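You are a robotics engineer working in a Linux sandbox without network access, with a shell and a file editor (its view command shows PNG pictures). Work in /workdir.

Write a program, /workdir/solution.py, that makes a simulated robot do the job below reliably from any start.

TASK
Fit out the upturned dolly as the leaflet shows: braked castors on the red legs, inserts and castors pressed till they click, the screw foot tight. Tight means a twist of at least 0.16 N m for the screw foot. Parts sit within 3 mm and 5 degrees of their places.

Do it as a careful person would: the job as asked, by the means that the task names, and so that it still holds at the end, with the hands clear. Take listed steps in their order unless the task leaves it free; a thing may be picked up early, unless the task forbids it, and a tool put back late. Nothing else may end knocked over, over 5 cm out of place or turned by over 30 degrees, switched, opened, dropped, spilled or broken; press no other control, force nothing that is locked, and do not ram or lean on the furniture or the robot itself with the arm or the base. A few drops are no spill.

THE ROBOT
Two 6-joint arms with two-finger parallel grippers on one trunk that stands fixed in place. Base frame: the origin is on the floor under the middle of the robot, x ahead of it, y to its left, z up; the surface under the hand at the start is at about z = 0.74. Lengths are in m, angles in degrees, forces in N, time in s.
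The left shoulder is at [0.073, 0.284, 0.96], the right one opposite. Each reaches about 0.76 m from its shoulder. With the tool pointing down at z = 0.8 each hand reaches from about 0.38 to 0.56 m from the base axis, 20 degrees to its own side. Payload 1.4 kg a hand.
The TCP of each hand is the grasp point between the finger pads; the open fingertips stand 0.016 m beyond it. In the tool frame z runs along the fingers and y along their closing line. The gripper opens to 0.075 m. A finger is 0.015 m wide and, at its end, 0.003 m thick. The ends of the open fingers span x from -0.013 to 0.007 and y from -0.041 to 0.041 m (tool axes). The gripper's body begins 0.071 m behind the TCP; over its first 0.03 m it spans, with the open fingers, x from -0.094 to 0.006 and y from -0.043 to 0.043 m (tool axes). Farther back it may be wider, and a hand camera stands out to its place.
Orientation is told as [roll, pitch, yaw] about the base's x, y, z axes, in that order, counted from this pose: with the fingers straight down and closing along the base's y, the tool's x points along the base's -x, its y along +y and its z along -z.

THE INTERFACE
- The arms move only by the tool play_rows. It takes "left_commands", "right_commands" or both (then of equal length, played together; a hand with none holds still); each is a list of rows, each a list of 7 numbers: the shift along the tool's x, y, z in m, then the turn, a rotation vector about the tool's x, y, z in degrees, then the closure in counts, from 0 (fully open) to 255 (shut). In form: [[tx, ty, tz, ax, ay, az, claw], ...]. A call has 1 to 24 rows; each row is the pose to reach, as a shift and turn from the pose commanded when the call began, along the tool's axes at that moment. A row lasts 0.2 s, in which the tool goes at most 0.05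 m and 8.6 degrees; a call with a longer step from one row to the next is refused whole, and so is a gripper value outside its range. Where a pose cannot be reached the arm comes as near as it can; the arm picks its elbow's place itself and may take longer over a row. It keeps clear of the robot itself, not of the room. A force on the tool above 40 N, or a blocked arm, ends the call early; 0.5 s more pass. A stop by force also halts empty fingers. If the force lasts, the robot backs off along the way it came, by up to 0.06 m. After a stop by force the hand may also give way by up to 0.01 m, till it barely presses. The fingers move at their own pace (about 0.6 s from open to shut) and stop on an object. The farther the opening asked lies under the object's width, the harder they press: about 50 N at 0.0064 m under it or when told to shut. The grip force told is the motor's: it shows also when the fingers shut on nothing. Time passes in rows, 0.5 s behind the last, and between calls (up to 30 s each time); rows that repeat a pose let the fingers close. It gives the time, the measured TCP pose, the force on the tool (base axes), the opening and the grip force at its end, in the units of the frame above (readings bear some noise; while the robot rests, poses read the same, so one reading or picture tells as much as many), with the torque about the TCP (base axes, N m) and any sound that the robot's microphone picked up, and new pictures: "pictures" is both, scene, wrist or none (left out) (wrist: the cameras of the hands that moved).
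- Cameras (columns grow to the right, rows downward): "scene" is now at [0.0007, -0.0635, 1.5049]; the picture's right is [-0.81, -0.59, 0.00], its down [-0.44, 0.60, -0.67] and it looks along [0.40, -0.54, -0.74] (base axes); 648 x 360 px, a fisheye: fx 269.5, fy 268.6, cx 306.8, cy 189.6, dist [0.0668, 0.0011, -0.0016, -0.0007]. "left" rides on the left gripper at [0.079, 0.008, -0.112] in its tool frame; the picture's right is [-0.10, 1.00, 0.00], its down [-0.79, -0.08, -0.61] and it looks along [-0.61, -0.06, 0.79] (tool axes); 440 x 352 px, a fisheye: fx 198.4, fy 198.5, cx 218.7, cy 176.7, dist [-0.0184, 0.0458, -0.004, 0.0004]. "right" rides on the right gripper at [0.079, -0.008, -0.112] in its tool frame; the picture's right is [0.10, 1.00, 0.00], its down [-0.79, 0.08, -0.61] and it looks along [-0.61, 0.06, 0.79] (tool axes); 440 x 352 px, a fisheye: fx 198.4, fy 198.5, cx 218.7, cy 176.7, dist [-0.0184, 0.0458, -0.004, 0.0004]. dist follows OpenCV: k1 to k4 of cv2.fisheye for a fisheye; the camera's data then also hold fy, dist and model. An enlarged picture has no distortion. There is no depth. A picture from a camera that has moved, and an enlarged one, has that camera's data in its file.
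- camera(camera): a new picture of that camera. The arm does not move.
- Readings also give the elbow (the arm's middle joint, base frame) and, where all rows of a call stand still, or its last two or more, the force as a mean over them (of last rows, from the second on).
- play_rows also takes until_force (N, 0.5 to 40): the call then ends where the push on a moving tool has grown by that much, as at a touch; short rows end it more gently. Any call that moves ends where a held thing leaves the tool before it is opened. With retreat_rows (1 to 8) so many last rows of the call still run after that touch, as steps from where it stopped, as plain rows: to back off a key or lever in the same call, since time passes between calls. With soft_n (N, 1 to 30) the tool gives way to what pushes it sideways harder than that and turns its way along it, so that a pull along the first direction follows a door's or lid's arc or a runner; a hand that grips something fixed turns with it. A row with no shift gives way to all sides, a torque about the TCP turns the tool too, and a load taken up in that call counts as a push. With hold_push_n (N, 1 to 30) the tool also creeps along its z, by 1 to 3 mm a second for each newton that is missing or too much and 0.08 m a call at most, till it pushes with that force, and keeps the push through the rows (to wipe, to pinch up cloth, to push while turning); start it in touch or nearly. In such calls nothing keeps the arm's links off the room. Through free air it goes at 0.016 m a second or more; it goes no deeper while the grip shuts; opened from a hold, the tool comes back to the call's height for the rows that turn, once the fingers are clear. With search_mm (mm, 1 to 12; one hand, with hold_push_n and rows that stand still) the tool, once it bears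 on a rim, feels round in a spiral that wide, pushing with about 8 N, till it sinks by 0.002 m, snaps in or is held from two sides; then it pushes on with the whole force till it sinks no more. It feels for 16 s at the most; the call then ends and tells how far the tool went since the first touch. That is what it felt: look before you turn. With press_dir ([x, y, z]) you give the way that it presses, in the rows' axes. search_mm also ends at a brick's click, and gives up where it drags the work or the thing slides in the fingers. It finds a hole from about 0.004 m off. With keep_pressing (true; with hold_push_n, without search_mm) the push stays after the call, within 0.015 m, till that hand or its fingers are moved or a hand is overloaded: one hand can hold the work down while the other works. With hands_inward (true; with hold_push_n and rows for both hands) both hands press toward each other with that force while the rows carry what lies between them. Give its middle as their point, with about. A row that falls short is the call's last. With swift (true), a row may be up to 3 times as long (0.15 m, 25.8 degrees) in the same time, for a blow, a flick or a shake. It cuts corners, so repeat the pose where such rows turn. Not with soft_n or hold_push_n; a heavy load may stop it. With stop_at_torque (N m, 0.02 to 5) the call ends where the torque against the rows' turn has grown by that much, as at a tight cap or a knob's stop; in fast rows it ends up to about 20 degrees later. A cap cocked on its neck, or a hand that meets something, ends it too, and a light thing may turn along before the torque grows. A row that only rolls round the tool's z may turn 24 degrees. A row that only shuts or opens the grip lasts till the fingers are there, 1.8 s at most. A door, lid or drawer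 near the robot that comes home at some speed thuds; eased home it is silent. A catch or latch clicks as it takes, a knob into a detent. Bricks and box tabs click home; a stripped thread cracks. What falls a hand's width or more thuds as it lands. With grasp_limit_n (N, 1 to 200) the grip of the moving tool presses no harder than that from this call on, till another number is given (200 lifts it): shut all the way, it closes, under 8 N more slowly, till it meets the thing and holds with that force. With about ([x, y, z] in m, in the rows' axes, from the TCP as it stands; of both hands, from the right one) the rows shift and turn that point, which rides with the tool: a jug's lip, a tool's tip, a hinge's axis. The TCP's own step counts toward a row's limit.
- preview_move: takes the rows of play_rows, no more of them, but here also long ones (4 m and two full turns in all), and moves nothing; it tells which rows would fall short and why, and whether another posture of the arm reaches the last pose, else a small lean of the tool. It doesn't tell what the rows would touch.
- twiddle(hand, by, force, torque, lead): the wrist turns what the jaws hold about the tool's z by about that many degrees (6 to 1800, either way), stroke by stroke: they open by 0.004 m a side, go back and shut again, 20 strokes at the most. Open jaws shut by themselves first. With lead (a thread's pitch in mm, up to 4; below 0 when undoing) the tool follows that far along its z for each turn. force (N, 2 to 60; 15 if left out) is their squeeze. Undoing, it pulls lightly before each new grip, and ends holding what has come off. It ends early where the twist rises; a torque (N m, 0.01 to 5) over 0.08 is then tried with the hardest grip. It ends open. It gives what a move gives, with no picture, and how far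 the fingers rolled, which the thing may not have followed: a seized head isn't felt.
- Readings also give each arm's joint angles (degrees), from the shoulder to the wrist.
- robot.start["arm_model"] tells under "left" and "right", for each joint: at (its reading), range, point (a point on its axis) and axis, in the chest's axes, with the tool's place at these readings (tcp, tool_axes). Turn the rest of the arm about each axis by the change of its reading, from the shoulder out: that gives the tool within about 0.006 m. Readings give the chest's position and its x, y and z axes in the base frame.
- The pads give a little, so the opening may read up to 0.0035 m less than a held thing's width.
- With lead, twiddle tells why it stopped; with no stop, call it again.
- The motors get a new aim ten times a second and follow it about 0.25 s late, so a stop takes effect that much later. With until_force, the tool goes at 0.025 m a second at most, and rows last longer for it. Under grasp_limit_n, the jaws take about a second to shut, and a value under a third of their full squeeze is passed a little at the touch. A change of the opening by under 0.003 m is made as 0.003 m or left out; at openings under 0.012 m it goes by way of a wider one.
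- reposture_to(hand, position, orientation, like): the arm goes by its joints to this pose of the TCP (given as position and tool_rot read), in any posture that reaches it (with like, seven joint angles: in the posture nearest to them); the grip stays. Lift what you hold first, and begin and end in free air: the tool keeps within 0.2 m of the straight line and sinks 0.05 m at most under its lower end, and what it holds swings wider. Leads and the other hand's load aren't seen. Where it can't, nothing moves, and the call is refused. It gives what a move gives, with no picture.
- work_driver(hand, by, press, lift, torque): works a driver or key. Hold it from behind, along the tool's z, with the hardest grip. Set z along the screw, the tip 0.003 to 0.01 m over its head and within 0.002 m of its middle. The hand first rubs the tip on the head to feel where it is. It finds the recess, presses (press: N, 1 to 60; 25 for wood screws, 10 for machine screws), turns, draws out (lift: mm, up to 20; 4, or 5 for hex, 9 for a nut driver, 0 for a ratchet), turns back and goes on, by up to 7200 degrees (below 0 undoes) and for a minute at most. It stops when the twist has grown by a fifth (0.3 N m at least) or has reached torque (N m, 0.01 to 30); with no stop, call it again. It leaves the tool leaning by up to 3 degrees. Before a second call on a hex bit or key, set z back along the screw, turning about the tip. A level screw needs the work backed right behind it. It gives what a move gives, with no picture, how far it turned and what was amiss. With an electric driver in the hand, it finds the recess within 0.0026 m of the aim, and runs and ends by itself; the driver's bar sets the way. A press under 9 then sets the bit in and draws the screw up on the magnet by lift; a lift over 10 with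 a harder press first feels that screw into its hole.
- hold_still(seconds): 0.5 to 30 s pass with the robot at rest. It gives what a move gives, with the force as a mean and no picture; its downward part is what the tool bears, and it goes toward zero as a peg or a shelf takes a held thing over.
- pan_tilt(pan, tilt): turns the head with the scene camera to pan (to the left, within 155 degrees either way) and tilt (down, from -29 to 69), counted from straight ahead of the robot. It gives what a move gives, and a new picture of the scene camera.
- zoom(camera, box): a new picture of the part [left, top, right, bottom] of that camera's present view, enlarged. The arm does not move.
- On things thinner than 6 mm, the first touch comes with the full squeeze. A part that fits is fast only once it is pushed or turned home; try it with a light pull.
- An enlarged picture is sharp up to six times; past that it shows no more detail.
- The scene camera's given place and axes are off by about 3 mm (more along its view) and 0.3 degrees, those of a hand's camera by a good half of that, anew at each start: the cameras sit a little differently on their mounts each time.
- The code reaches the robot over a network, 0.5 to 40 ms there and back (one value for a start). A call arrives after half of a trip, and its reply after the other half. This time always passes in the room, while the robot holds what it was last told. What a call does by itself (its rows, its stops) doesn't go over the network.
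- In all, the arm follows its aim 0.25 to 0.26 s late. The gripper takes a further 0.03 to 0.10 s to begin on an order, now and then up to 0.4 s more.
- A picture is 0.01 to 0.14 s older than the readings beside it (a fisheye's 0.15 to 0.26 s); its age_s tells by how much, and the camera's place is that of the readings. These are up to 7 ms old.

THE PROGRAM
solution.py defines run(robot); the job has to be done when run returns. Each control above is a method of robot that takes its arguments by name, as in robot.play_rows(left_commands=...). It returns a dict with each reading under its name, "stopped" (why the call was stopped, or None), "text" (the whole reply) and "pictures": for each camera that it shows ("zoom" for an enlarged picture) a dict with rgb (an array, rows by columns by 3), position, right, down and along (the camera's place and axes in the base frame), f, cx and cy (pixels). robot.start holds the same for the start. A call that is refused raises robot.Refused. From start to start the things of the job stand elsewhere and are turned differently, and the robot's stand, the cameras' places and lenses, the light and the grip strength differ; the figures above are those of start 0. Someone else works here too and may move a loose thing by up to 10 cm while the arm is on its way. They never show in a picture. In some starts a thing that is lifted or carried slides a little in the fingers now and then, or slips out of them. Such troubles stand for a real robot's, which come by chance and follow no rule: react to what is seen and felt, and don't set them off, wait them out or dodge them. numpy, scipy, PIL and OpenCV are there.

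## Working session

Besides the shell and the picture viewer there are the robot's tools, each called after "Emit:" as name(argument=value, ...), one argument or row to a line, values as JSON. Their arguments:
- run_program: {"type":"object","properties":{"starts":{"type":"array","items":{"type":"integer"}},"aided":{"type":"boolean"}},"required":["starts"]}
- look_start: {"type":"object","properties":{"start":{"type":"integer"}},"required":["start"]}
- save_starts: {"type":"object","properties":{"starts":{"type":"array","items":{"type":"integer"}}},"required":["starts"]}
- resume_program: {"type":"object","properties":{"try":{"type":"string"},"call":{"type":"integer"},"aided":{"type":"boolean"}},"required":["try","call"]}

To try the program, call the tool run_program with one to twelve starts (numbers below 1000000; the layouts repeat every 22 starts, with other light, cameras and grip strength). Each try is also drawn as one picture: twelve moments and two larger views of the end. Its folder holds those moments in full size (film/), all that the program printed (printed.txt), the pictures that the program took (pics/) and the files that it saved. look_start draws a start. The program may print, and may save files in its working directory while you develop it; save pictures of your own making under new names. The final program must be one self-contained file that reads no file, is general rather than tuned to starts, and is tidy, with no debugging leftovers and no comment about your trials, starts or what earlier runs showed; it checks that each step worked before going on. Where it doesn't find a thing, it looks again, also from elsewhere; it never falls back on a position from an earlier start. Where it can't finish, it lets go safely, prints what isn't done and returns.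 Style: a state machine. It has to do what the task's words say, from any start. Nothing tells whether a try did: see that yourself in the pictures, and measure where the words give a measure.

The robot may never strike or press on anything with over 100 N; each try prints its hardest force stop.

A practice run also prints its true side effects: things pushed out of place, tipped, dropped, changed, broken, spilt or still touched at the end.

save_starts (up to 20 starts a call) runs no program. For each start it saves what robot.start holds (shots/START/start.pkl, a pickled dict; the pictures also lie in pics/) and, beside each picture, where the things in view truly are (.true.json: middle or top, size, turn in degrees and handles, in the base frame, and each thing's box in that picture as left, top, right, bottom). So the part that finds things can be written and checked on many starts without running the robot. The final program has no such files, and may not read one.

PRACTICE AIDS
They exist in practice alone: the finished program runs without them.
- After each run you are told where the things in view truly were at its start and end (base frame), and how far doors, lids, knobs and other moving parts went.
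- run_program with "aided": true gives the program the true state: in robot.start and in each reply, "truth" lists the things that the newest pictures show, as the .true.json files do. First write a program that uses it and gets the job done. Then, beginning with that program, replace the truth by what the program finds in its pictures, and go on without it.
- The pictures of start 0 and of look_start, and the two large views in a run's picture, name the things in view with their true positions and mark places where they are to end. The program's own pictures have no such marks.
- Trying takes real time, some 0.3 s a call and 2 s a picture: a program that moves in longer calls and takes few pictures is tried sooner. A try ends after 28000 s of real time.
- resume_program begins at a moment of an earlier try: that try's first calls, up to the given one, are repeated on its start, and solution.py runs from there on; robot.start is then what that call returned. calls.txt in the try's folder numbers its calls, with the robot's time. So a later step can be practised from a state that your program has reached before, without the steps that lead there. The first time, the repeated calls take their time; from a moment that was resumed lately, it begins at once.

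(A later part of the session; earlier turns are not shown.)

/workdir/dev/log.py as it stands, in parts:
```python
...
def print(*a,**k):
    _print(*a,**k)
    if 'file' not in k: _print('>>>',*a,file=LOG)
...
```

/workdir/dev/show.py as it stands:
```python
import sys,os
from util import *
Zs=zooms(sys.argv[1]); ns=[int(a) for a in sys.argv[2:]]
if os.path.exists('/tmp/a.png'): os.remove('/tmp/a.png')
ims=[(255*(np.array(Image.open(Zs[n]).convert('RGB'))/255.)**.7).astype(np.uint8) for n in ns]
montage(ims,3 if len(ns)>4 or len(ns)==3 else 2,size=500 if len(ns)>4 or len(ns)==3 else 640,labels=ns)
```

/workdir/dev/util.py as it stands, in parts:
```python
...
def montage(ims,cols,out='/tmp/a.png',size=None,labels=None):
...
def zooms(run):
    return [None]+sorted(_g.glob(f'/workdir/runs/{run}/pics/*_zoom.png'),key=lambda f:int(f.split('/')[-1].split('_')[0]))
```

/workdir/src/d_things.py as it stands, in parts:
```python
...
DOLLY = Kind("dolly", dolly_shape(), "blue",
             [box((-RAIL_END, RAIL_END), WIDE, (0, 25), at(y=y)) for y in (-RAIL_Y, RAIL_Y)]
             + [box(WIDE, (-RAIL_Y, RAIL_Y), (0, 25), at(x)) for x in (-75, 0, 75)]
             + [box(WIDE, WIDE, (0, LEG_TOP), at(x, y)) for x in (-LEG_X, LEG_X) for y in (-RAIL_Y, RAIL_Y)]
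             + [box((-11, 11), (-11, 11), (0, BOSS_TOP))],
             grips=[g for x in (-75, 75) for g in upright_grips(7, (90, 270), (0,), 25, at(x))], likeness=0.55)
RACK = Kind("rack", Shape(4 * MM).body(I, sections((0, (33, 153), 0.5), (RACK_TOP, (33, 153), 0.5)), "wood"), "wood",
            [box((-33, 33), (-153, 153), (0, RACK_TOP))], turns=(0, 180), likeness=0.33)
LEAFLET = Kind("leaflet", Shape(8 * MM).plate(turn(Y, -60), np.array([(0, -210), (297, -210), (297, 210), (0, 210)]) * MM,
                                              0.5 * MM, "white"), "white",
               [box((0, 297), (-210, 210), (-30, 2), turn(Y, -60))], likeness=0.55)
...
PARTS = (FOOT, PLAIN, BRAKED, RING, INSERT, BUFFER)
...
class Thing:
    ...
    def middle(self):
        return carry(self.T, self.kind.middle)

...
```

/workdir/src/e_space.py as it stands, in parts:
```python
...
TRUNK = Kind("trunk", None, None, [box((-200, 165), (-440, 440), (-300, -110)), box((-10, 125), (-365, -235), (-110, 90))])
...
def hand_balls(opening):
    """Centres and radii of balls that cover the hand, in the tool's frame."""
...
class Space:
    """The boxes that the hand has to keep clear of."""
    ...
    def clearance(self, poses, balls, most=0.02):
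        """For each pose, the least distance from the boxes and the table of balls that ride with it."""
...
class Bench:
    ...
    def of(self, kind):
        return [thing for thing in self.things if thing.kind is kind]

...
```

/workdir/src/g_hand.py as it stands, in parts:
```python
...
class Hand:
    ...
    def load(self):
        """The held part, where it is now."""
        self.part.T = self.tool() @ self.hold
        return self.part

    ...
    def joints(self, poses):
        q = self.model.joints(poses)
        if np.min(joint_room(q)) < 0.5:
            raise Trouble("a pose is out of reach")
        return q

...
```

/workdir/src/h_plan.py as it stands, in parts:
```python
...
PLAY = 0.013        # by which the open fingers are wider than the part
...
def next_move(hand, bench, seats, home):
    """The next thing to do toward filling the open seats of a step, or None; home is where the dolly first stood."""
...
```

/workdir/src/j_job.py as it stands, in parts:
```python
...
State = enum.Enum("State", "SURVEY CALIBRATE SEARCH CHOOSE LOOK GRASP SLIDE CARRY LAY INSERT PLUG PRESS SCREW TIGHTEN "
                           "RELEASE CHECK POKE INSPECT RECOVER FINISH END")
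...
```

View /workdir/runs/033_start2/film.png

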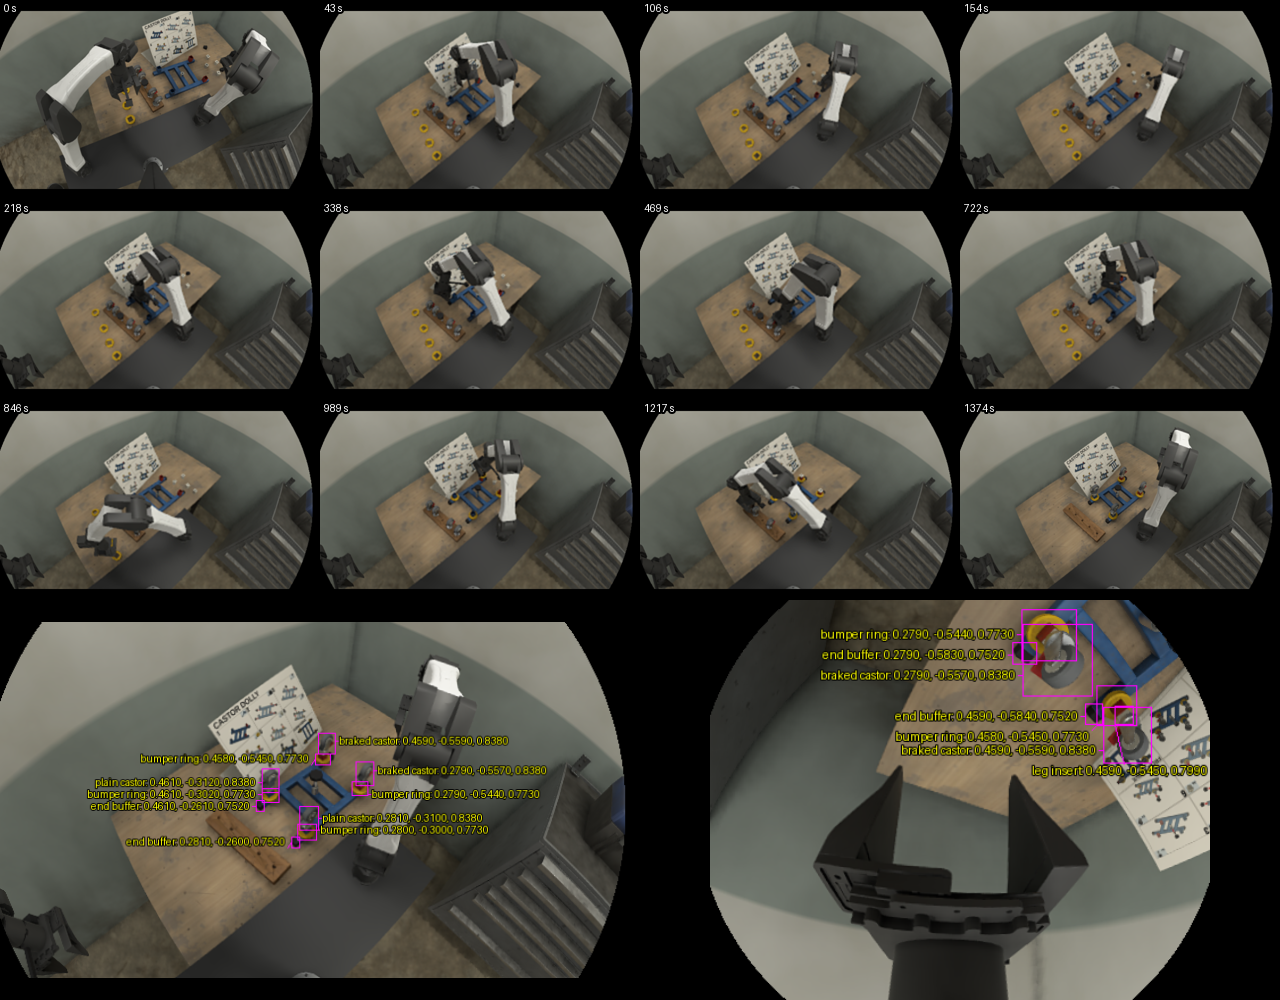

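```bash
cd /workdir; cat runs/033_start2/printed.txt | tail -20; awk '/^LOOK.*screw foot/{f=1} f' runs/033_start2/log.txt | grep -v '^CHOOSE' | cut -c1-130 | head -150
```

```text
check: the dolly is not where it was
check: the dolly is not where it was
check: the dolly is not where it was
The dolly is fitted out.
LOOK t=495 call=262 screw foot[ 0.38 -0.14] -> middle boss cost 1 lean 1
   reloc #49 screw foot [ 0.38 -0.14] 123/0.83 x3 [ 0.8  0.6 -1.5  0.6]
GRASP t=501 call=265 
   trim #50 130/0.85 x1 True [1.3  0.05 0.03]
   settle [0.4  0.35 0.22]
CARRY t=513 call=272 
   load #51 139/0.82 x1  [-0.66  0.03  1.2 ] [ 0.12 -0.12 -0.03] w 41.2
   dolly #51 231/0.98 x1 [0.09 0.46 0.15] local [ 0.87 -0.2   0.59]
INSERT t=525 call=276 
   settle [-0.11 -0.12 -0.32]
   feed to 11 gap 13.8 [-0.8 -0.2  0.3]
   feed to 7 gap 8.1 [-3.4  1.1  0.2]
SCREW t=532 call=280 twist -0.03
   dolly #52 131/0.98 x1 [ 0.43 -0.02 -0.  ] local [ 0.13 -0.48  0.3 ]
   seated #52 screw foot 134/0.76 x3 [ 0.02  0.13  8.74 -0.13 -0.01 13.55] 
SCREW t=536 call=283 twist 0.03
   dolly #53 131/0.99 x1 [ 0.05 -0.03  0.01] local [ 0.02 -0.09  0.42]
   seated #53 screw foot 125/0.75 x3 [ 0.22  0.03  7.91 -0.14 -0.23 -2.88] 
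SCREW t=553 call=290 twist 0.04
   dolly #54 130/0.98 x1 [ 0.21 -0.05  0.  ] local [ 0.04 -0.21  0.53]
   seated #54 screw foot 120/0.71 x3 [  0.26   0.31   7.08   0.08  -0.25 -21.21] 
SCREW t=572 call=297 twist 0.02
   dolly #55 129/0.99 x1 [-0.03  0.01  0.01] local [0.18 0.03 0.42]
   seated #55 screw foot 134/0.81 x3 [ 0.08 -0.12  6.26 -0.34 -0.11  3.57] 
SCREW t=590 call=304 twist 0.03
   dolly #56 128/0.98 x1 [0.01 0.07 0.01] local [0.18 0.01 0.22]
   seated #56 screw foot 126/0.77 x3 [  0.03   0.08   5.48  -0.09  -0.13 -16.85] 
SCREW t=608 call=311 twist 0.02
   dolly #57 126/0.98 x1 [0.   0.07 0.  ] local [0.27 0.01 0.48]
   seated #57 screw foot 131/0.77 x3 [ 0.02 -0.04  4.6  -0.15 -0.06  9.22] 
SCREW t=626 call=318 twist -0.01
   dolly #58 129/0.99 x1 [-0.06 -0.02 -0.  ] local [0.1  0.11 0.39]
   seated #58 screw foot 130/0.79 x3 [-0.13 -0.01  3.84 -0.22  0.01 -9.99] 
SCREW t=644 call=325 twist 0.06
   dolly #59 127/0.99 x1 [-0.23  0.08  0.01] local [0.15 0.26 0.17]
   seated #59 screw foot 131/0.75 x3 [ 0.2   0.04  2.91 -0.14 -0.25 17.2 ] 
SCREW t=662 call=332 twist 0.03
   dolly #60 125/0.99 x1 [ 0.11 -0.14 -0.  ] local [ 0.02 -0.16  0.64]
   seated #60 screw foot 125/0.75 x3 [-0.1  -0.38  2.13 -0.43  0.14  0.68] 
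SCREW t=680 call=339 twist -0.01
   dolly #61 127/0.98 x1 [ 0.19 -0.   -0.03] local [ 0.06 -0.32  0.29]
   seated #61 screw foot 124/0.73 x3 [  0.05  -0.11   1.32  -0.25  -0.13 -18.92] 
SCREW t=699 call=346 twist -0.02
   dolly #62 126/0.98 x1 [ 0.23  0.01 -0.02] local [ 0.07 -0.34  0.14]
   seated #62 screw foot 117/0.75 x3 [ 0.19 -0.41  0.38 -0.53 -0.16  5.49] 
SCREW t=717 call=353 twist 0.02
   dolly #63 119/0.98 x1 [ 0.33 -0.13 -0.1 ] local [-0.05 -0.41  0.67]
   seated #63 screw foot 124/0.78 x3 [-0.16 -0.65 -0.23 -0.67  0.14 -0.48] 
SCREW t=736 call=360 twist 0.00
   dolly #64 121/0.99 x1 [ 0.17 -0.22 -0.13] local [-0.09 -0.26  0.42]
   seated #64 screw foot 125/0.79 x3 [-0.13 -0.6  -0.19 -0.69  0.09 -0.44] 
TIGHTEN t=754 call=367 twist 0.05
   settle [ 0.59  0.07 -0.15]
      twist 0.12
      twist 0.14
      twist 0.34
RELEASE t=767 call=374 twist 0.34
CHECK t=771 call=377 
   dolly #65 173/0.92 x1 [ 0.22 -0.08 -0.07] local [-0.   -0.05  0.21]
   seated #65 screw foot 107/0.75 x3 [ 0.48 -0.11  0.49  0.13 -0.49 -0.3 ] fast
LOOK t=771 call=378 bumper ring[ 0.42 -0.02] -> blue corner 1 cost 0 lean 0
   reloc #66 bumper ring [ 0.42 -0.02] 268/0.93 x4 [ 1.9 -1.1  0.   1.4]
GRASP t=783 call=382 
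   trim #67 278/0.98 x1 True [ 0.21 -0.19 -0.41]
   settle [ 0.12 -0.31  0.01]
CARRY t=797 call=390 
   load #68 192/0.74 x10  [1.19 0.07 2.16] [ 0.28 -0.33 -0.06] w 53.1
   dolly #68 133/0.90 x1 [-0.08 -0.09 -0.01] local [-0.12  0.32 -0.06]
INSERT t=804 call=393 
   settle [-0.25  0.05 -0.62]
   feed to 31 gap 30.8 [-3.7 -0.8  0.9]
   feed to 0 gap 1.0 [ 0.4  0.  -0.2]
PRESS t=819 call=399 
      F 4.5 gap -1.8 side -0.3 up -1.6 [-0.5  2.   1.2]
RELEASE t=820 call=400 twist -0.03
CHECK t=825 call=403 
   dolly #69 116/0.85 x1 [-0.08  0.06 -0.06] local [ 0.17  0.01 -0.35]
   seated #69 bumper ring 138/0.91 x1 [ 0.76 -0.29 -0.5   0.55 -0.33  0.  ] 
LOOK t=825 call=404 bumper ring[0.32 0.  ] -> blue corner 2 cost 0 lean 0
   reloc #70 bumper ring [0.32 0.  ] 266/0.92 x4 [ 1.6 -2.   0.5  3.8]
GRASP t=841 call=408 
   trim #71 275/0.97 x1 True [ 0.25 -0.44 -0.63]
   settle [ 0.09 -0.46  0.42]
CARRY t=853 call=414 
   load #72 194/0.84 x10  [-1.94 -0.02  1.38] [ 0.3  -0.97  0.46] w 53.9
   dolly #72 88/0.89 x1 [-0.31  0.06  0.06] local [ 0.1   1.04 -0.42]
INSERT t=869 call=419 
   settle [-0.24  0.04 -0.35]
   feed to 31 gap 36.2 [-4.3  0.6  2.4]
   feed to 0 gap 6.2 [-4.   0.3  2.3]
PRESS t=878 call=422 
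      F 4.5 gap 4.7 side 0.2 up -2.3 [ 0.1 -0.2  4. ]
RELEASE t=880 call=423 twist 0.04
CHECK t=884 call=426 
   dolly #73 121/0.87 x1 [-0.03  0.14 -0.04] local [0.2  0.12 0.12]
   seated #73 bumper ring 139/0.91 x1 [0.28 0.09 0.87 0.22 0.03 0.12] 
LOOK t=884 call=427 bumper ring[0.23 0.01] -> red corner 1 cost 18 lean 0
   reloc #74 bumper ring [0.23 0.01] 262/0.98 x4 [ 1.4 -1.3  0.7  4.7]
GRASP t=894 call=430 
   trim #75 265/1.00 x1 True [-0.19 -1.35 -0.68]
   settle [-0.45  0.56 -0.21]
CARRY t=909 call=438 
   load #76 195/0.84 x1  [-0.69  0.17  1.41] [ 0.01 -0.6  -0.01] w 53.4
   dolly #76 125/0.98 x1 [ 0.46 -0.28 -0.02] local [-0.14 -0.14 -1.18]
INSERT t=920 call=442 
   settle [ 0.64 -0.47 -0.58]
   feed to 31 gap 30.3 [-4.2  4.   0.3]
   feed to 0 gap 0.2 [-0.3 -0.1 -1.2]
PRESS t=933 call=448 
      F 4.5 gap -0.6 side 0.5 up -0.6 [0.9 0.3 3. ]
RELEASE t=935 call=449 twist 0.01
CHECK t=939 call=452 
   dolly #77 117/0.98 x1 [-0.23  0.05  0.  ] local [ 0.37 -0.19 -1.03]
   seated #77 bumper ring 142/0.95 x1 [ 0.55  0.12  0.9   0.2  -0.89  0.  ] 
LOOK t=939 call=453 bumper ring[ 0.55 -0.04] -> red corner 2 cost 60 lean 30
   reloc #78 bumper ring [ 0.55 -0.04] 217/0.86 x4 [ 0.8  1.  -0.1  2. ]
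GRASP t=953 call=458 
   trim #79 214/0.87 x1 True [-0.24 -0.02 -0.73]
   settle [ 0.6  -0.6   1.74]
CARRY t=968 call=466 
   load #80 176/0.88 x1  [0.09 0.22 2.8 ] [ 0.64 -0.09  0.44] w 53.4
   load #81 175/0.88 x1  [-0.08  0.04  0.09] [ 0.04 -0.08  0.28] w 53.4
   dolly #81 107/0.98 x1 [-0.03 -0.14 -0.03] local [-0.21  0.    0.36]
INSERT t=981 call=472 
   settle [-0.27  0.1  -0.05]
   feed to 31 gap 37.4 [-7.4  4.6  3.1]
   feed to 49 gap 47.5 [ 1.1 -1.4 -1.4]
CARRY t=989 call=476 
   load #82 167/0.83 x1  [ 0.2  -0.09 -0.13] [-0.04 -0.04 -0.12] w 53.4
   dolly #82 105/0.95 x1 [-0.27  0.08  0.07] local [0.42 0.43 0.27]
INSERT t=990 call=478 
   settle [-0.07  0.65  0.61]
   feed to 31 gap 32.7 [-0.3 -0.1  0.9]
   feed to 0 gap 3.1 [ 1.1 -0.3 -1. ]
PRESS t=1004 call=484 
      F 4.5 gap -1.6 side 0.5 up -1.0 [ 4.3 -3.1  2.4]
RELEASE t=1006 call=485 twist -0.07
CHECK t=1010 call=488 
   dolly #83 78/0.97 x1 [-0.03 -0.08 -0.03] local [-0.19 -0.11  0.33]
   seated #83 bumper ring 143/0.93 x1 [ 0.01  0.26 -0.83 -0.3  -0.2  -0.05] 
LOOK t=1010 call=489 leg insert[ 0.22 -0.66] -> blue corner 1 cost 0 lean 0
   reloc #84 leg insert [ 0.22 -0.66] 180/0.99 x3 [ 0.7  2.  -1.2  0.2]
GRASP t=1015 call=492 
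   trim #85 181/1.00 x1 True [-1.78  0.72 -0.44]
   settle [-0.2  -0.05 -0.28]
CARRY t=1028 call=500 
   load #86 101/0.72 x10  [ 1.14 -0.    0.06] [0.8  0.71 0.38] w 23.5
   dolly #86 180/0.88 x1 [-0.21  0.18  0.01] local [ 0.2   0.15 -0.3 ]
INSERT t=1037 call=503 
   settle [0.06 0.85 0.68]
```

```bash
cd /workdir; awk '/^LOOK t=1010/{f=1} f' runs/033_start2/log.txt | grep -v '^CHOOSE' | cut -c1-130 | grep -v -e '^   dolly' -e '^GRASP' -e '^CARRY' -e '^RELEASE' -e '^INSERT' -e '^PRESS'
```

```text
LOOK t=1010 call=489 leg insert[ 0.22 -0.66] -> blue corner 1 cost 0 lean 0
   reloc #84 leg insert [ 0.22 -0.66] 180/0.99 x3 [ 0.7  2.  -1.2  0.2]
   trim #85 181/1.00 x1 True [-1.78  0.72 -0.44]
   settle [-0.2  -0.05 -0.28]
   load #86 101/0.72 x10  [ 1.14 -0.    0.06] [0.8  0.71 0.38] w 23.5
   settle [0.06 0.85 0.68]
   feed to 12 gap 17.0 [-2.7 -1.8  4.7]
   feed to 0 gap -0.0 [-4.5 -1.1  0. ]
   ! 510 play_rows ['heard: snap']
      F 17.0 gap -2.3 side -0.8 up -2.6 [ 4.6  0.1 13.9]
CHECK t=1056 call=513 
   seated #87 leg insert 119/0.96 x1 [-0.12 -0.01 -1.13 -0.03  2.    0.69] fast
LOOK t=1056 call=514 leg insert[ 0.38 -0.61] -> blue corner 2 cost 0 lean 0
   reloc #88 leg insert [ 0.38 -0.61] 180/0.99 x3 [-1.2  1.9 -1.7  0.3]
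   trim #89 175/0.97 x1 True [ 0.2  -0.28 -0.29]
   settle [-0.26 -0.44 -0.46]
   load #90 95/0.70 x10  [-0.68 -0.05 -0.64] [1.13 0.74 0.05] w 23.5
   settle [ 0.4  -0.97  1.49]
   feed to 12 gap 14.0 [-7.7  0.8  0.8]
   feed to 0 gap 2.3 [ 1.4 -0.1 -0.2]
   ! 534 play_rows ['heard: snap']
      F 17.0 gap -4.7 side -1.3 up -2.1 [ 3.6  0.6 12.6]
CHECK t=1103 call=537 
   seated #91 leg insert 122/0.98 x1 [ 0.    0.04 -1.78 -0.09  1.84 -0.3 ] fast
LOOK t=1103 call=538 leg insert[ 0.29 -0.66] -> red corner 1 cost 0 lean 0
   reloc #92 leg insert [ 0.29 -0.66] 177/0.98 x4 [-1.3  0.7 -1.6  0.1]
   trim #93 180/0.99 x1 True [ 0.41  0.33 -0.42]
   settle [ 0.1  -0.64  0.16]
   load #94 119/0.85 x1  [1.21 0.06 0.3 ] [0.03 0.33 0.03] w 23.5
   settle [-0.47 -0.01 -0.28]
   feed to 12 gap 13.5 [-1.4  1.6  0. ]
   feed to 0 gap 1.9 [ 0.6 -0.8  0.3]
   ! 551 play_rows ['heard: snap']
      F 17.0 gap -3.3 side -1.3 up -2.3 [ 2.5 -2.8 14.7]
CHECK t=1132 call=554 
   seated #95 leg insert 122/1.00 x1 [ 0.2  -0.02 -1.04 -0.41  1.15 -0.03] fast
LOOK t=1132 call=555 leg insert[ 0.37 -0.71] -> red corner 2 cost 21 lean 0
   reloc #96 leg insert [ 0.37 -0.71] 164/0.91 x3 [-2.9  2.5 -1.9  1.4]
   trim #97 181/0.99 x1 True [ 0.19  0.27 -0.87]
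   settle [ 0.23  0.42 -0.43]
   load #98 117/0.85 x1  [0.87 0.03 0.69] [-0.02  0.56  0.18] w 23.5
   settle [ 0.11 -0.31 -0.47]
   feed to 12 gap 17.5 [-4.2  1.5  0.5]
   feed to 0 gap 2.7 [-1.7  0.4 -0.2]
   ! 569 play_rows ['heard: snap']
      F 17.0 gap -4.3 side -1.5 up -1.9 [-0.9  0.7 15.1]
CHECK t=1164 call=572 
   seated #99 leg insert 123/1.00 x1 [ 0.03 -0.05 -0.37 -0.25  1.32  0.28] fast
LOOK t=1164 call=573 plain castor[ 0.25 -0.17] -> blue corner 1 cost 0 lean 0
   reloc #100 plain castor [ 0.25 -0.17] 213/0.87 x3 [ 1.7 -0.3  0.4  0.6]
   trim #101 221/0.89 x1 True [-0.39 -1.19 -0.01]
   settle [ 0.44 -0.39  0.4 ]
   load #102 145/0.64 x10  [0.15 0.38 0.35] [-0.26  0.07 -0.5 ] w 49.0
   settle [ 0.33 -0.3  -0.17]
   feed to 13 gap 14.4 [-0.2 -0.1 -0.9]
   feed to 0 gap 1.2 [-0.7  0.5 -0.6]
      F 17.0 gap -2.2 side 0.7 up -1.0 [ 2.   0.5 13.8]
   ! 593 play_rows ['heard: snap']
      F 22.0 gap -3.1 side 1.0 up -1.1 [ 1.2  1.4 17.3]
CHECK t=1208 call=596 
   seated #103 plain castor 187/0.69 x1 [ 0.14  0.02 -1.47 -0.17 -0.2  -0.6 ] fast
LOOK t=1208 call=597 plain castor[ 0.44 -0.14] -> blue corner 2 cost 3 lean 1
   reloc #104 plain castor [ 0.44 -0.14] 202/0.84 x3 [ 1.1  0.4 -0.4  0.5]
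   trim #105 216/0.88 x1 True [-0.49 -0.56 -0.18]
   settle [-0.55  0.42 -1.91]
   load #106 171/0.74 x1  [ 0.09 -0.16  1.25] [ 0.4  -0.17 -0.32] w 49.0
   settle [-0.2  -0.49 -0.66]
   feed to 13 gap 12.1 [-0.5  0.2 -1.2]
   feed to 0 gap -0.1 [3.9 0.  0. ]
      F 17.0 gap -2.5 side 0.7 up -1.6 [ 2.4  0.4 14.6]
   ! 617 play_rows ['heard: snap']
      F 22.0 gap -4.2 side 0.9 up -1.6 [ 3.3  1.6 18.4]
CHECK t=1248 call=620 
   seated #107 plain castor 207/0.77 x1 [-0.11 -0.13 -1.52 -0.27 -0.26 -0.25] fast
LOOK t=1248 call=621 braked castor[ 0.31 -0.16] -> red corner 1 cost 1 lean 1
   reloc #108 braked castor [ 0.31 -0.16] 232/0.83 x3 [ 2.2 -0.4 -0.   0.8]
   trim #109 239/0.84 x1 True [ 0.05 -0.58 -0.18]
   settle [-0.19  0.58 -0.39]
   load #110 176/0.70 x1  [-0.99 -0.28 -0.17] [ 0.4  -0.22  0.89] w 49.0
   settle [-0.23  0.24 -0.48]
   feed to 13 gap 13.5 [-1.5  2.  -0.4]
   feed to 0 gap 0.7 [-3.7  6.2 -2. ]
   ! 637 play_rows ['heard: snap']
      F 17.0 gap -2.2 side 0.4 up 0.4 [ 3.  -0.6 12.8]
CHECK t=1283 call=640 
   seated #111 braked castor 227/0.74 x1 [-0.09 -0.11 -1.14 -0.67 -0.35 -0.18] fast
LOOK t=1283 call=641 braked castor[ 0.5  -0.14] -> red corner 2 cost 29 lean 14
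   reloc #112 braked castor [ 0.5  -0.14] 214/0.72 x3 [ 1.9  0.1 -0.6  0.5]
   trim #113 226/0.74 x1 True [-0.53 -0.37  0.51]
   settle [-1.52  0.49 -2.24]
   load #114 196/0.65 x10  [-0.11 -0.09 -1.13] [ 0.17 -0.41  0.07] w 49.0
   settle [ 0.67 -0.66 -1.03]
   feed to 13 gap 13.4 [-8.7  6.6 -2. ]
   feed to 0 gap 0.6 [-0.2  0.9 -0.6]
   ! 662 play_rows ['heard: snap']
      F 17.0 gap -3.1 side -1.8 up -0.8 [ 2.1  0.3 13.2]
CHECK t=1332 call=665 
   seated #115 braked castor 220/0.66 x1 [ 0.1  -0.54 -0.72 -0.55 -0.27 -1.07] fast
INSPECT t=1332 call=666 
CHECK t=1332 call=666 
   seated #116 end buffer none the dolly is not where it was 
>>> check: the dolly is not where it was
RECOVER t=1338 call=669 
INSPECT t=1342 call=672 
CHECK t=1342 call=672 
   seated #117 end buffer none the dolly is not where it was 
>>> check: the dolly is not where it was
RECOVER t=1346 call=674 
INSPECT t=1350 call=677 
CHECK t=1350 call=677 
   seated #118 end buffer 32/1.00 x1 [ 0.5   0.38 -0.01 -0.48 -0.68  0.12] 
INSPECT t=1359 call=680 
CHECK t=1359 call=680 
   seated #119 end buffer none the dolly is not where it was 
>>> check: the dolly is not where it was
RECOVER t=1366 call=683 
INSPECT t=1370 call=686 
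FINISH t=1370 call=686 
>>> The dolly is fitted out.
```

```bash
cd /workdir; f() { grep -v -e '^CHOOSE' $1 | cut -c1-140 | grep -B$2 -A$3 -m$4 '>>>'; }; f runs/033_start1/log.txt 14 10 3; echo ======; f runs/033_start3/log.txt 14 3 1; echo =====;  f runs/033_start4/log.txt 8 14 2
```

```text
CHECK t=196 call=103 
   dolly #25 68/0.89 x1 [-0.6   0.25 -0.05] local [0.13 0.47 0.49]
   seated #25 end buffer 63/0.98 x1 [ 0.42 -0.22  0.28  0.18 -0.05  1.04] 
LOOK t=199 call=105 dolly[ 0.37 -0.39] -> [ 0.37 -0.42] cost 0 lean 0
   dolly #26 392/0.92 x1 [-0.42  0.02  0.11] local [-0.03  0.17 -0.06]
GRASP t=205 call=107 
   settle [0.06 0.23 1.14]
SLIDE t=215 call=113 
   dolly #27 375/0.93 x1 [-1.4  -1.14 -0.25] local [-0.02  0.04  0.15]
LOOK t=224 call=119 end buffer[ 0.48 -0.72] -> blue corner 2 cost 140 lean 40
   reloc #28 end buffer [ 0.48 -0.72] 94/0.80 x4 [-3.6 -3.3 -0.8  5.6]
GRASP t=232 call=122 
   trim #29 62/0.90 x1 True [ 0.44 -0.21 -1.08]
   settle [ -0.38   1.96 -15.44]
>>> grasp: a pose is out of reach
RECOVER t=234 call=124 
LOOK t=239 call=128 end buffer[ 0.48 -0.72] -> [ 0.35 -0.58] cost 185 lean 30
   reloc #30 end buffer [ 0.48 -0.72] 125/0.98 x4 [1.4 1.7 0.4 8.8]
LOOK t=251 call=131 end buffer[ 0.48 -0.72] -> blue corner 2 cost 142 lean 40
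   reloc #31 end buffer [ 0.48 -0.72] 91/0.93 x4 [ 0.6 -0.7 -0.8  2.1]
GRASP t=260 call=134 
   trim #32 88/0.95 x1 True [-1.18 -0.6   0.3 ]
   settle [ 0.3  -0.8   0.01]
>>> grasp: a pose is out of reach
RECOVER t=272 call=141 
CARRY t=276 call=144 
   load #33 102/0.91 x10  [-3.89 -0.6   0.84] [ -5.39 -10.43  -4.57] w 22.8
   load #34 94/0.88 x1  [-0.8   0.02 -0.2 ] [-1.36  5.15 -1.34] w 22.8
   load #35 95/0.88 x1  [ 0.14 -0.08 -0.28] [ 0.12  0.99 -0.08] w 22.8
LAY t=304 call=154 
LOOK t=312 call=159 end buffer[ 0.37 -0.03] -> blue corner 2 cost 80 lean 30
   reloc #36 end buffer [ 0.37 -0.03] 136/0.97 x4 [-2.4  1.9 -0.3  6.3]
GRASP t=315 call=161 
   trim #37 141/0.95 x1 True [ 0.03 -0.16 -0.09]
--
PRESS t=1051 call=518 
   ! 519 play_rows ['heard: snap']
      F 17.0 gap -3.6 side -1.9 up -2.7 [ 2.2 -1.3 13.9]
RELEASE t=1052 call=519 twist -0.05
CHECK t=1057 call=522 
   dolly #91 54/0.86 x1 [0.13 0.03 0.01] local [ 0.   -0.13  0.02]
   seated #91 leg insert 121/1.00 x1 [ 0.42 -0.01 -1.79 -0.42  1.14 -0.07] fast
LOOK t=1057 call=523 leg insert[ 0.48 -0.65] -> red corner 2 cost 60 lean 30
   reloc #92 leg insert [ 0.48 -0.65] 166/0.98 x3 [ 0.4  1.3 -2.   0.6]
GRASP t=1064 call=526 
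   trim #93 165/0.98 x1 True [-0.72 -0.21 -0.41]
   settle [1.47 2.3  1.1 ]
CARRY t=1077 call=534 
   load #94 39/0.37 x10 the leg insert does not show between the fingers [0. 0. 0.] [0. 0. 0.] w 23.5
>>> carry: the leg insert does not show between the fingers
RECOVER t=1083 call=537 
CARRY t=1086 call=539 
   load #95 51/0.40 x10 the leg insert does not show between the fingers [0. 0. 0.] [0. 0. 0.] w 23.5
>>> carry: the leg insert does not show between the fingers
RECOVER t=1087 call=541 
CARRY t=1092 call=544 
   load #96 41/0.33 x10 the leg insert does not show between the fingers [0. 0. 0.] [0. 0. 0.] w 23.5
>>> carry: the leg insert does not show between the fingers
RECOVER t=1094 call=546 
CARRY t=1097 call=548 
======
      F 2.7 gap 2.7 side -0.2 up 0.7 [ 1.3 -3.3 -0.8]
PRESS t=234 call=118 
      F 4.5 gap 1.7 side -0.1 up 0.6 [ 3.6 -7.5 -3.1]
RELEASE t=236 call=119 twist -0.12
CHECK t=241 call=122 
   dolly #27 64/0.90 x1 [-0.33 -0.76 -0.25] local [-1.59  0.03  0.76]
   seated #27 end buffer 70/1.00 x1 [ 0.29  0.54  1.86 -3.12  0.08  1.17] 
LOOK t=246 call=124 leg insert[ 0.29 -0.61] -> [ 0.34 -0.56] cost 40 lean 0
   reloc #28 leg insert [ 0.29 -0.61] 176/0.97 x3 [-0.3 -0.5 -1.7  0.6]
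GRASP t=250 call=126 
   trim #29 179/0.99 x1 True [-0.19  0.83 -0.75]
   settle [ 0.69 -0.13 -0.61]
CARRY t=263 call=134 
   load #30 63/0.60 x10  [-9.93  0.38 -1.22] [ -1.56 -59.72   0.09] w 23.7
>>> carry: no way to put the leg insert anywhere
RECOVER t=267 call=136 
CARRY t=272 call=138 
>>> carry: no way to put the leg insert anywhere
=====
RELEASE t=707 call=351 twist -0.04
CHECK t=711 call=354 
   dolly #61 114/0.87 x1 [-0.09  0.08 -0.01] local [ 0.08 -0.06 -0.37]
   seated #61 bumper ring 142/0.95 x1 [ 0.81  0.14 -0.06  0.58 -0.67  0.  ] 
LOOK t=711 call=355 bumper ring[0.32 0.02] -> blue corner 2 cost 0 lean 0
   reloc #62 bumper ring [0.32 0.02] 274/0.95 x4 [ 0.3 -2.3 -0.7  0.2]
GRASP t=722 call=359 
   trim #63 0/0.00 x1 False [0. 0. 0.]
>>> grasp: the bumper ring is no longer before the fingers
RECOVER t=724 call=361 
LOOK t=730 call=365 bumper ring[0.32 0.02] -> blue corner 2 cost 0 lean 0
   reloc #64 bumper ring [0.32 0.02] none None
SEARCH t=735 call=368 
   parts #65 missing [0, 0, 0, 0, 0, 0]
SEARCH t=738 call=370 
LOOK t=738 call=370 bumper ring[0.39 0.03] -> blue corner 2 cost 0 lean 0
   reloc #66 bumper ring [0.39 0.03] 274/0.95 x4 [ 0.3  0.7 -0.6  0.7]
GRASP t=745 call=373 
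   trim #67 280/0.98 x1 True [-0.56  1.69 -0.36]
   settle [ 0.83 -0.82  0.78]
CARRY t=760 call=381 
   load #68 200/0.80 x10  [-0.1   0.34  1.33] [ 0.21 -0.41  0.15] w 54.0
   dolly #68 135/0.89 x1 [-0.38  0.1   0.09] local [0.16 0.7  1.01]
--
CHECK t=982 call=490 
   dolly #85 129/0.84 x1 [-0.05  0.11  0.03] local [0.29 0.01 1.17]
   seated #85 leg insert 119/0.98 x1 [ 0.3  -0.01 -2.37 -0.28  1.49 -0.34] fast
LOOK t=982 call=491 leg insert[ 0.5  -0.58] -> red corner 1 cost 30 lean 15
   reloc #86 leg insert [ 0.5  -0.58] 132/0.98 x4 [ 0.1 -2.5 -1.7  1.7]
GRASP t=988 call=494 
   trim #87 119/0.98 x1 True [-0.13  0.33 -0.15]
   settle [-2.99 -0.38 -3.24]
>>> grasp: the fingers do not get round the leg insert
RECOVER t=997 call=500 
LOOK t=1003 call=504 leg insert[ 0.5  -0.59] -> red corner 1 cost 27 lean 0
   reloc #88 leg insert [ 0.5  -0.59] 180/0.99 x4 [1.5 2.4 0.1 0.4]
GRASP t=1010 call=507 
   trim #89 176/0.97 x1 True [ 0.31  0.9  -0.27]
   settle [-0.08 -0.21  0.45]
CARRY t=1023 call=515 
   load #90 118/0.85 x1  [ 1.01  0.36 -0.92] [0.48 0.63 0.38] w 23.5
   dolly #90 70/0.86 x1 [ 0.01  0.14 -0.  ] local [ 0.1   0.15 -0.09]
INSERT t=1031 call=518 
   settle [ 0.01 -0.54  0.36]
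   feed to 12 gap 12.5 [-0.6 -0.7  0.2]
   feed to 0 gap 0.6 [ 1.7 -2.8 -0.2]
PRESS t=1043 call=524 
```

```bash
cd /workdir/dev; python - <<'E'
from util import *
import os
A=zooms('033_start1');B=zooms('033_start3')
fs=[A[33],A[93],A[94],A[96],B[29],B[30]]
if os.path.exists('/tmp/a.png'): os.remove('/tmp/a.png')
ims=[(255*(np.array(Image.open(f).convert('RGB'))/255.)**.7).astype(np.uint8) for f in fs]
montage(ims,3,size=480,labels=['1#33','1#93','1#94','1#96','3#29','3#30'])
E
```

```text
(no output)
```

View /tmp/a.png

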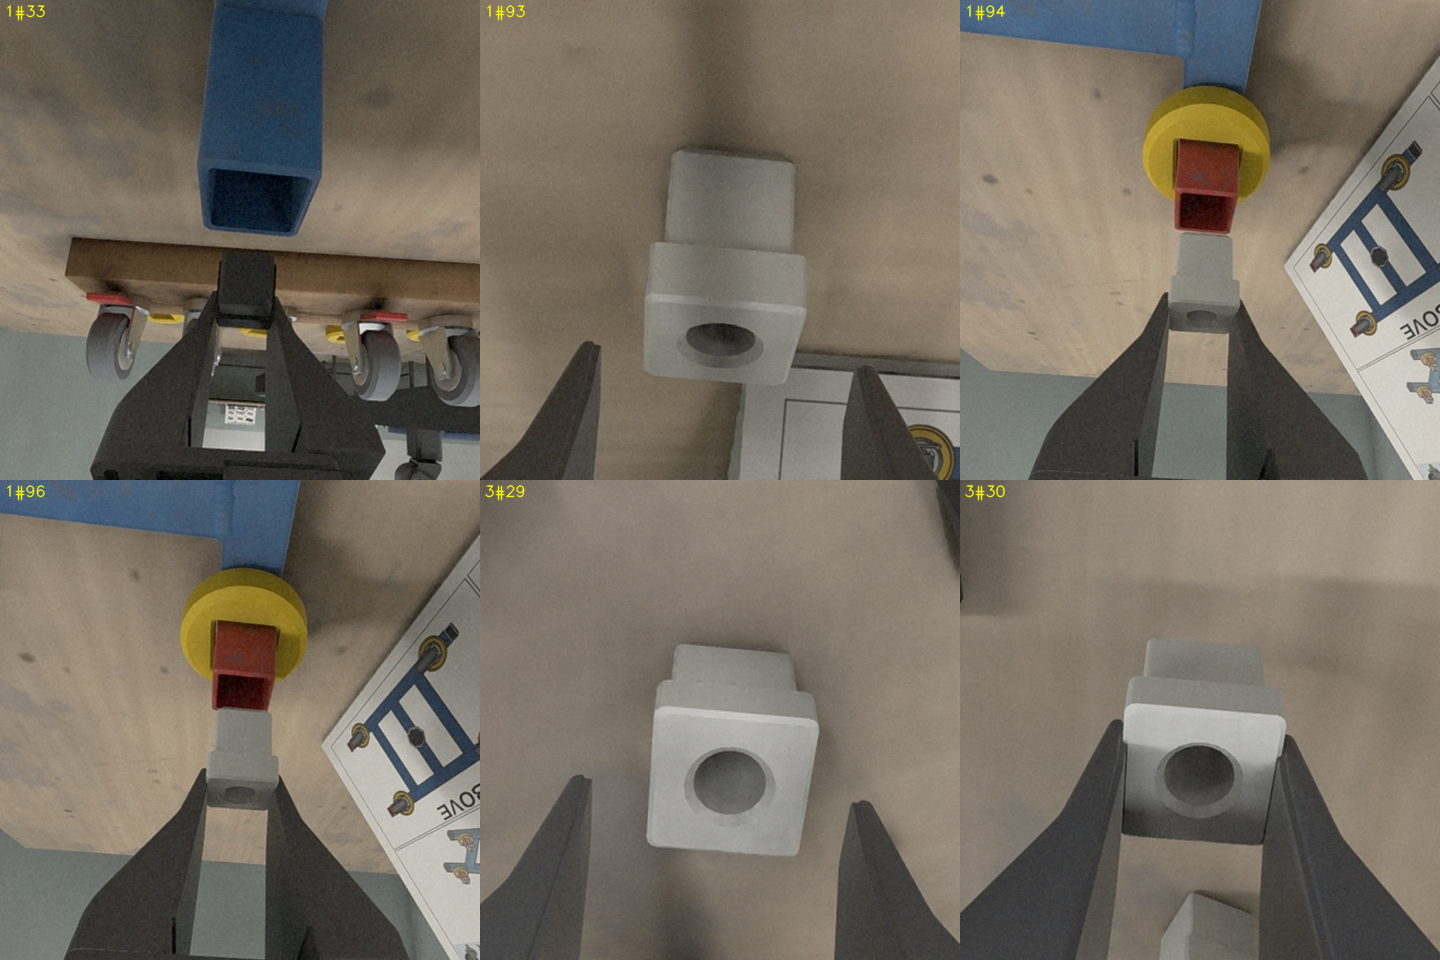

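```bash
cd /workdir; ls runs/033_start4 | head -50 | tr '\n' ' '; grep -c . runs/033_start4/log.txt; grep -m2 'save failed' runs/033_start4/log.txt
cat > dev/rp.py <<'E'
from dv import *
import io
_KINDS={k.name:k for k in PARTS+(DOLLY,RACK,LEAFLET,TRUNK)}
class Stub:
    Refused=Exception
class _U(pickle.Unpickler):
    def persistent_load(s,k): return s.robot if k=='robot' else State[k[1]] if isinstance(k,tuple) else _KINDS[k]
    def find_class(s,m,n): return globals()[n] if n in globals() and isinstance(globals()[n],type) and not m.startswith('numpy') else super().find_class(m,n)
def unp(path):
    with open(path,'rb') as f:
        u=_U(f); u.robot=Stub(); u.robot.start={'pictures':{'right':load('/workdir/start0/pics/000_right')}}; return u.load()
def job(run,n): return unp(f'/workdir/runs/{run}/job_{n}.pkl')[0]
def jobs(run): return sorted(int(f.split('_')[-1][:-4]) for f in glob.glob(f'/workdir/runs/{run}/job_*.pkl'))
def clear(J,T,width,part=None):
    for t in J.bench.things+[J.bench.trunk]:
        if t is part: continue
        c=Space([t],table=False).clearance(T[None],hand_balls(width))[0]
        if c<.02: print('   ',t.kind.name,t.middle().round(3),'%.1f'%(c*1e3))
E
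cd dev; cat > r2.py <<'E'
from rp import *
J=job('033_start4',491)
seats=[s for s in J.bench.steps[4] if not s.done]
m=next_move(J.hand,J.bench,seats,J.home); T=m.part.T@m.grip
print(m.cost,T.round(3),J.hand.model.joints(T)); clear(J,T,m.width+PLAY,m.part)
print(J.bench.of(LEAFLET)[0].T.round(3))
E
python r2.py; sed -n 490,503p ../runs/033_start4/calls.txt
```

```text
calls.txt film film.png job_117.pkl job_130.pkl job_165.pkl job_184.pkl job_217.pkl job_30.pkl job_331.pkl job_355.pkl job_365.pkl job_370.pkl job_395.pkl job_421.pkl job_443.pkl job_467.pkl job_491.pkl job_504.pkl job_529.pkl job_548.pkl job_573.pkl job_594.pkl job_616.pkl job_639.pkl job_645.pkl job_65.pkl job_650.pkl job_653.pkl job_658.pkl job_83.pkl log.txt pics printed.txt solution.py 504
30.03295402456539 [[-0.879  0.414  0.237  0.497]
 [ 0.401  0.91  -0.106 -0.583]
 [-0.259  0.001 -0.966  0.783]
 [ 0.     0.     0.     1.   ]] [-32.3684  62.2232  54.5525  47.6727   0.1068 -11.7487]
    end buffer [ 0.457 -0.588  0.752] 15.9
    bumper ring [ 0.458 -0.549  0.772] 15.9
[[ 0.999 -0.043  0.007  0.563]
 [ 0.043  0.999 -0.009 -0.449]
 [-0.007  0.01   1.     0.74 ]
 [ 0.     0.     0.     1.   ]]
490 981.7 s play_rows
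491 981.7 s zoom
492 987.0 s play_rows
493 987.9 s play_rows
494 987.9 s zoom
495 990.0 s play_rows
496 990.0 s zoom
497 992.3 s play_rows
498 994.0 s play_rows
499 995.7 s play_rows
500 997.4 s play_rows
501 998.9 s hold_still
502 999.6 s reposture_to
503 1001.1 s play_rows
```

```bash
cd /workdir/dev; python show.py 033_start4 86 87 88 89; grep -h -A1 -B3 'settle' ../runs/033_start*/log.txt | grep -e settle | awk '{gsub(/[\[\]]/,""); d=sqrt($2*$2+$3*$3+$4*$4); n[int(d*2)]++} END{for(k in n) print k/2,n[k]}' | sort -n | tr '\n' ';'
```

```text
0 25;0.5 62;1 13;1.5 8;2 4;2.5 5;4 1;15.5 1;
```

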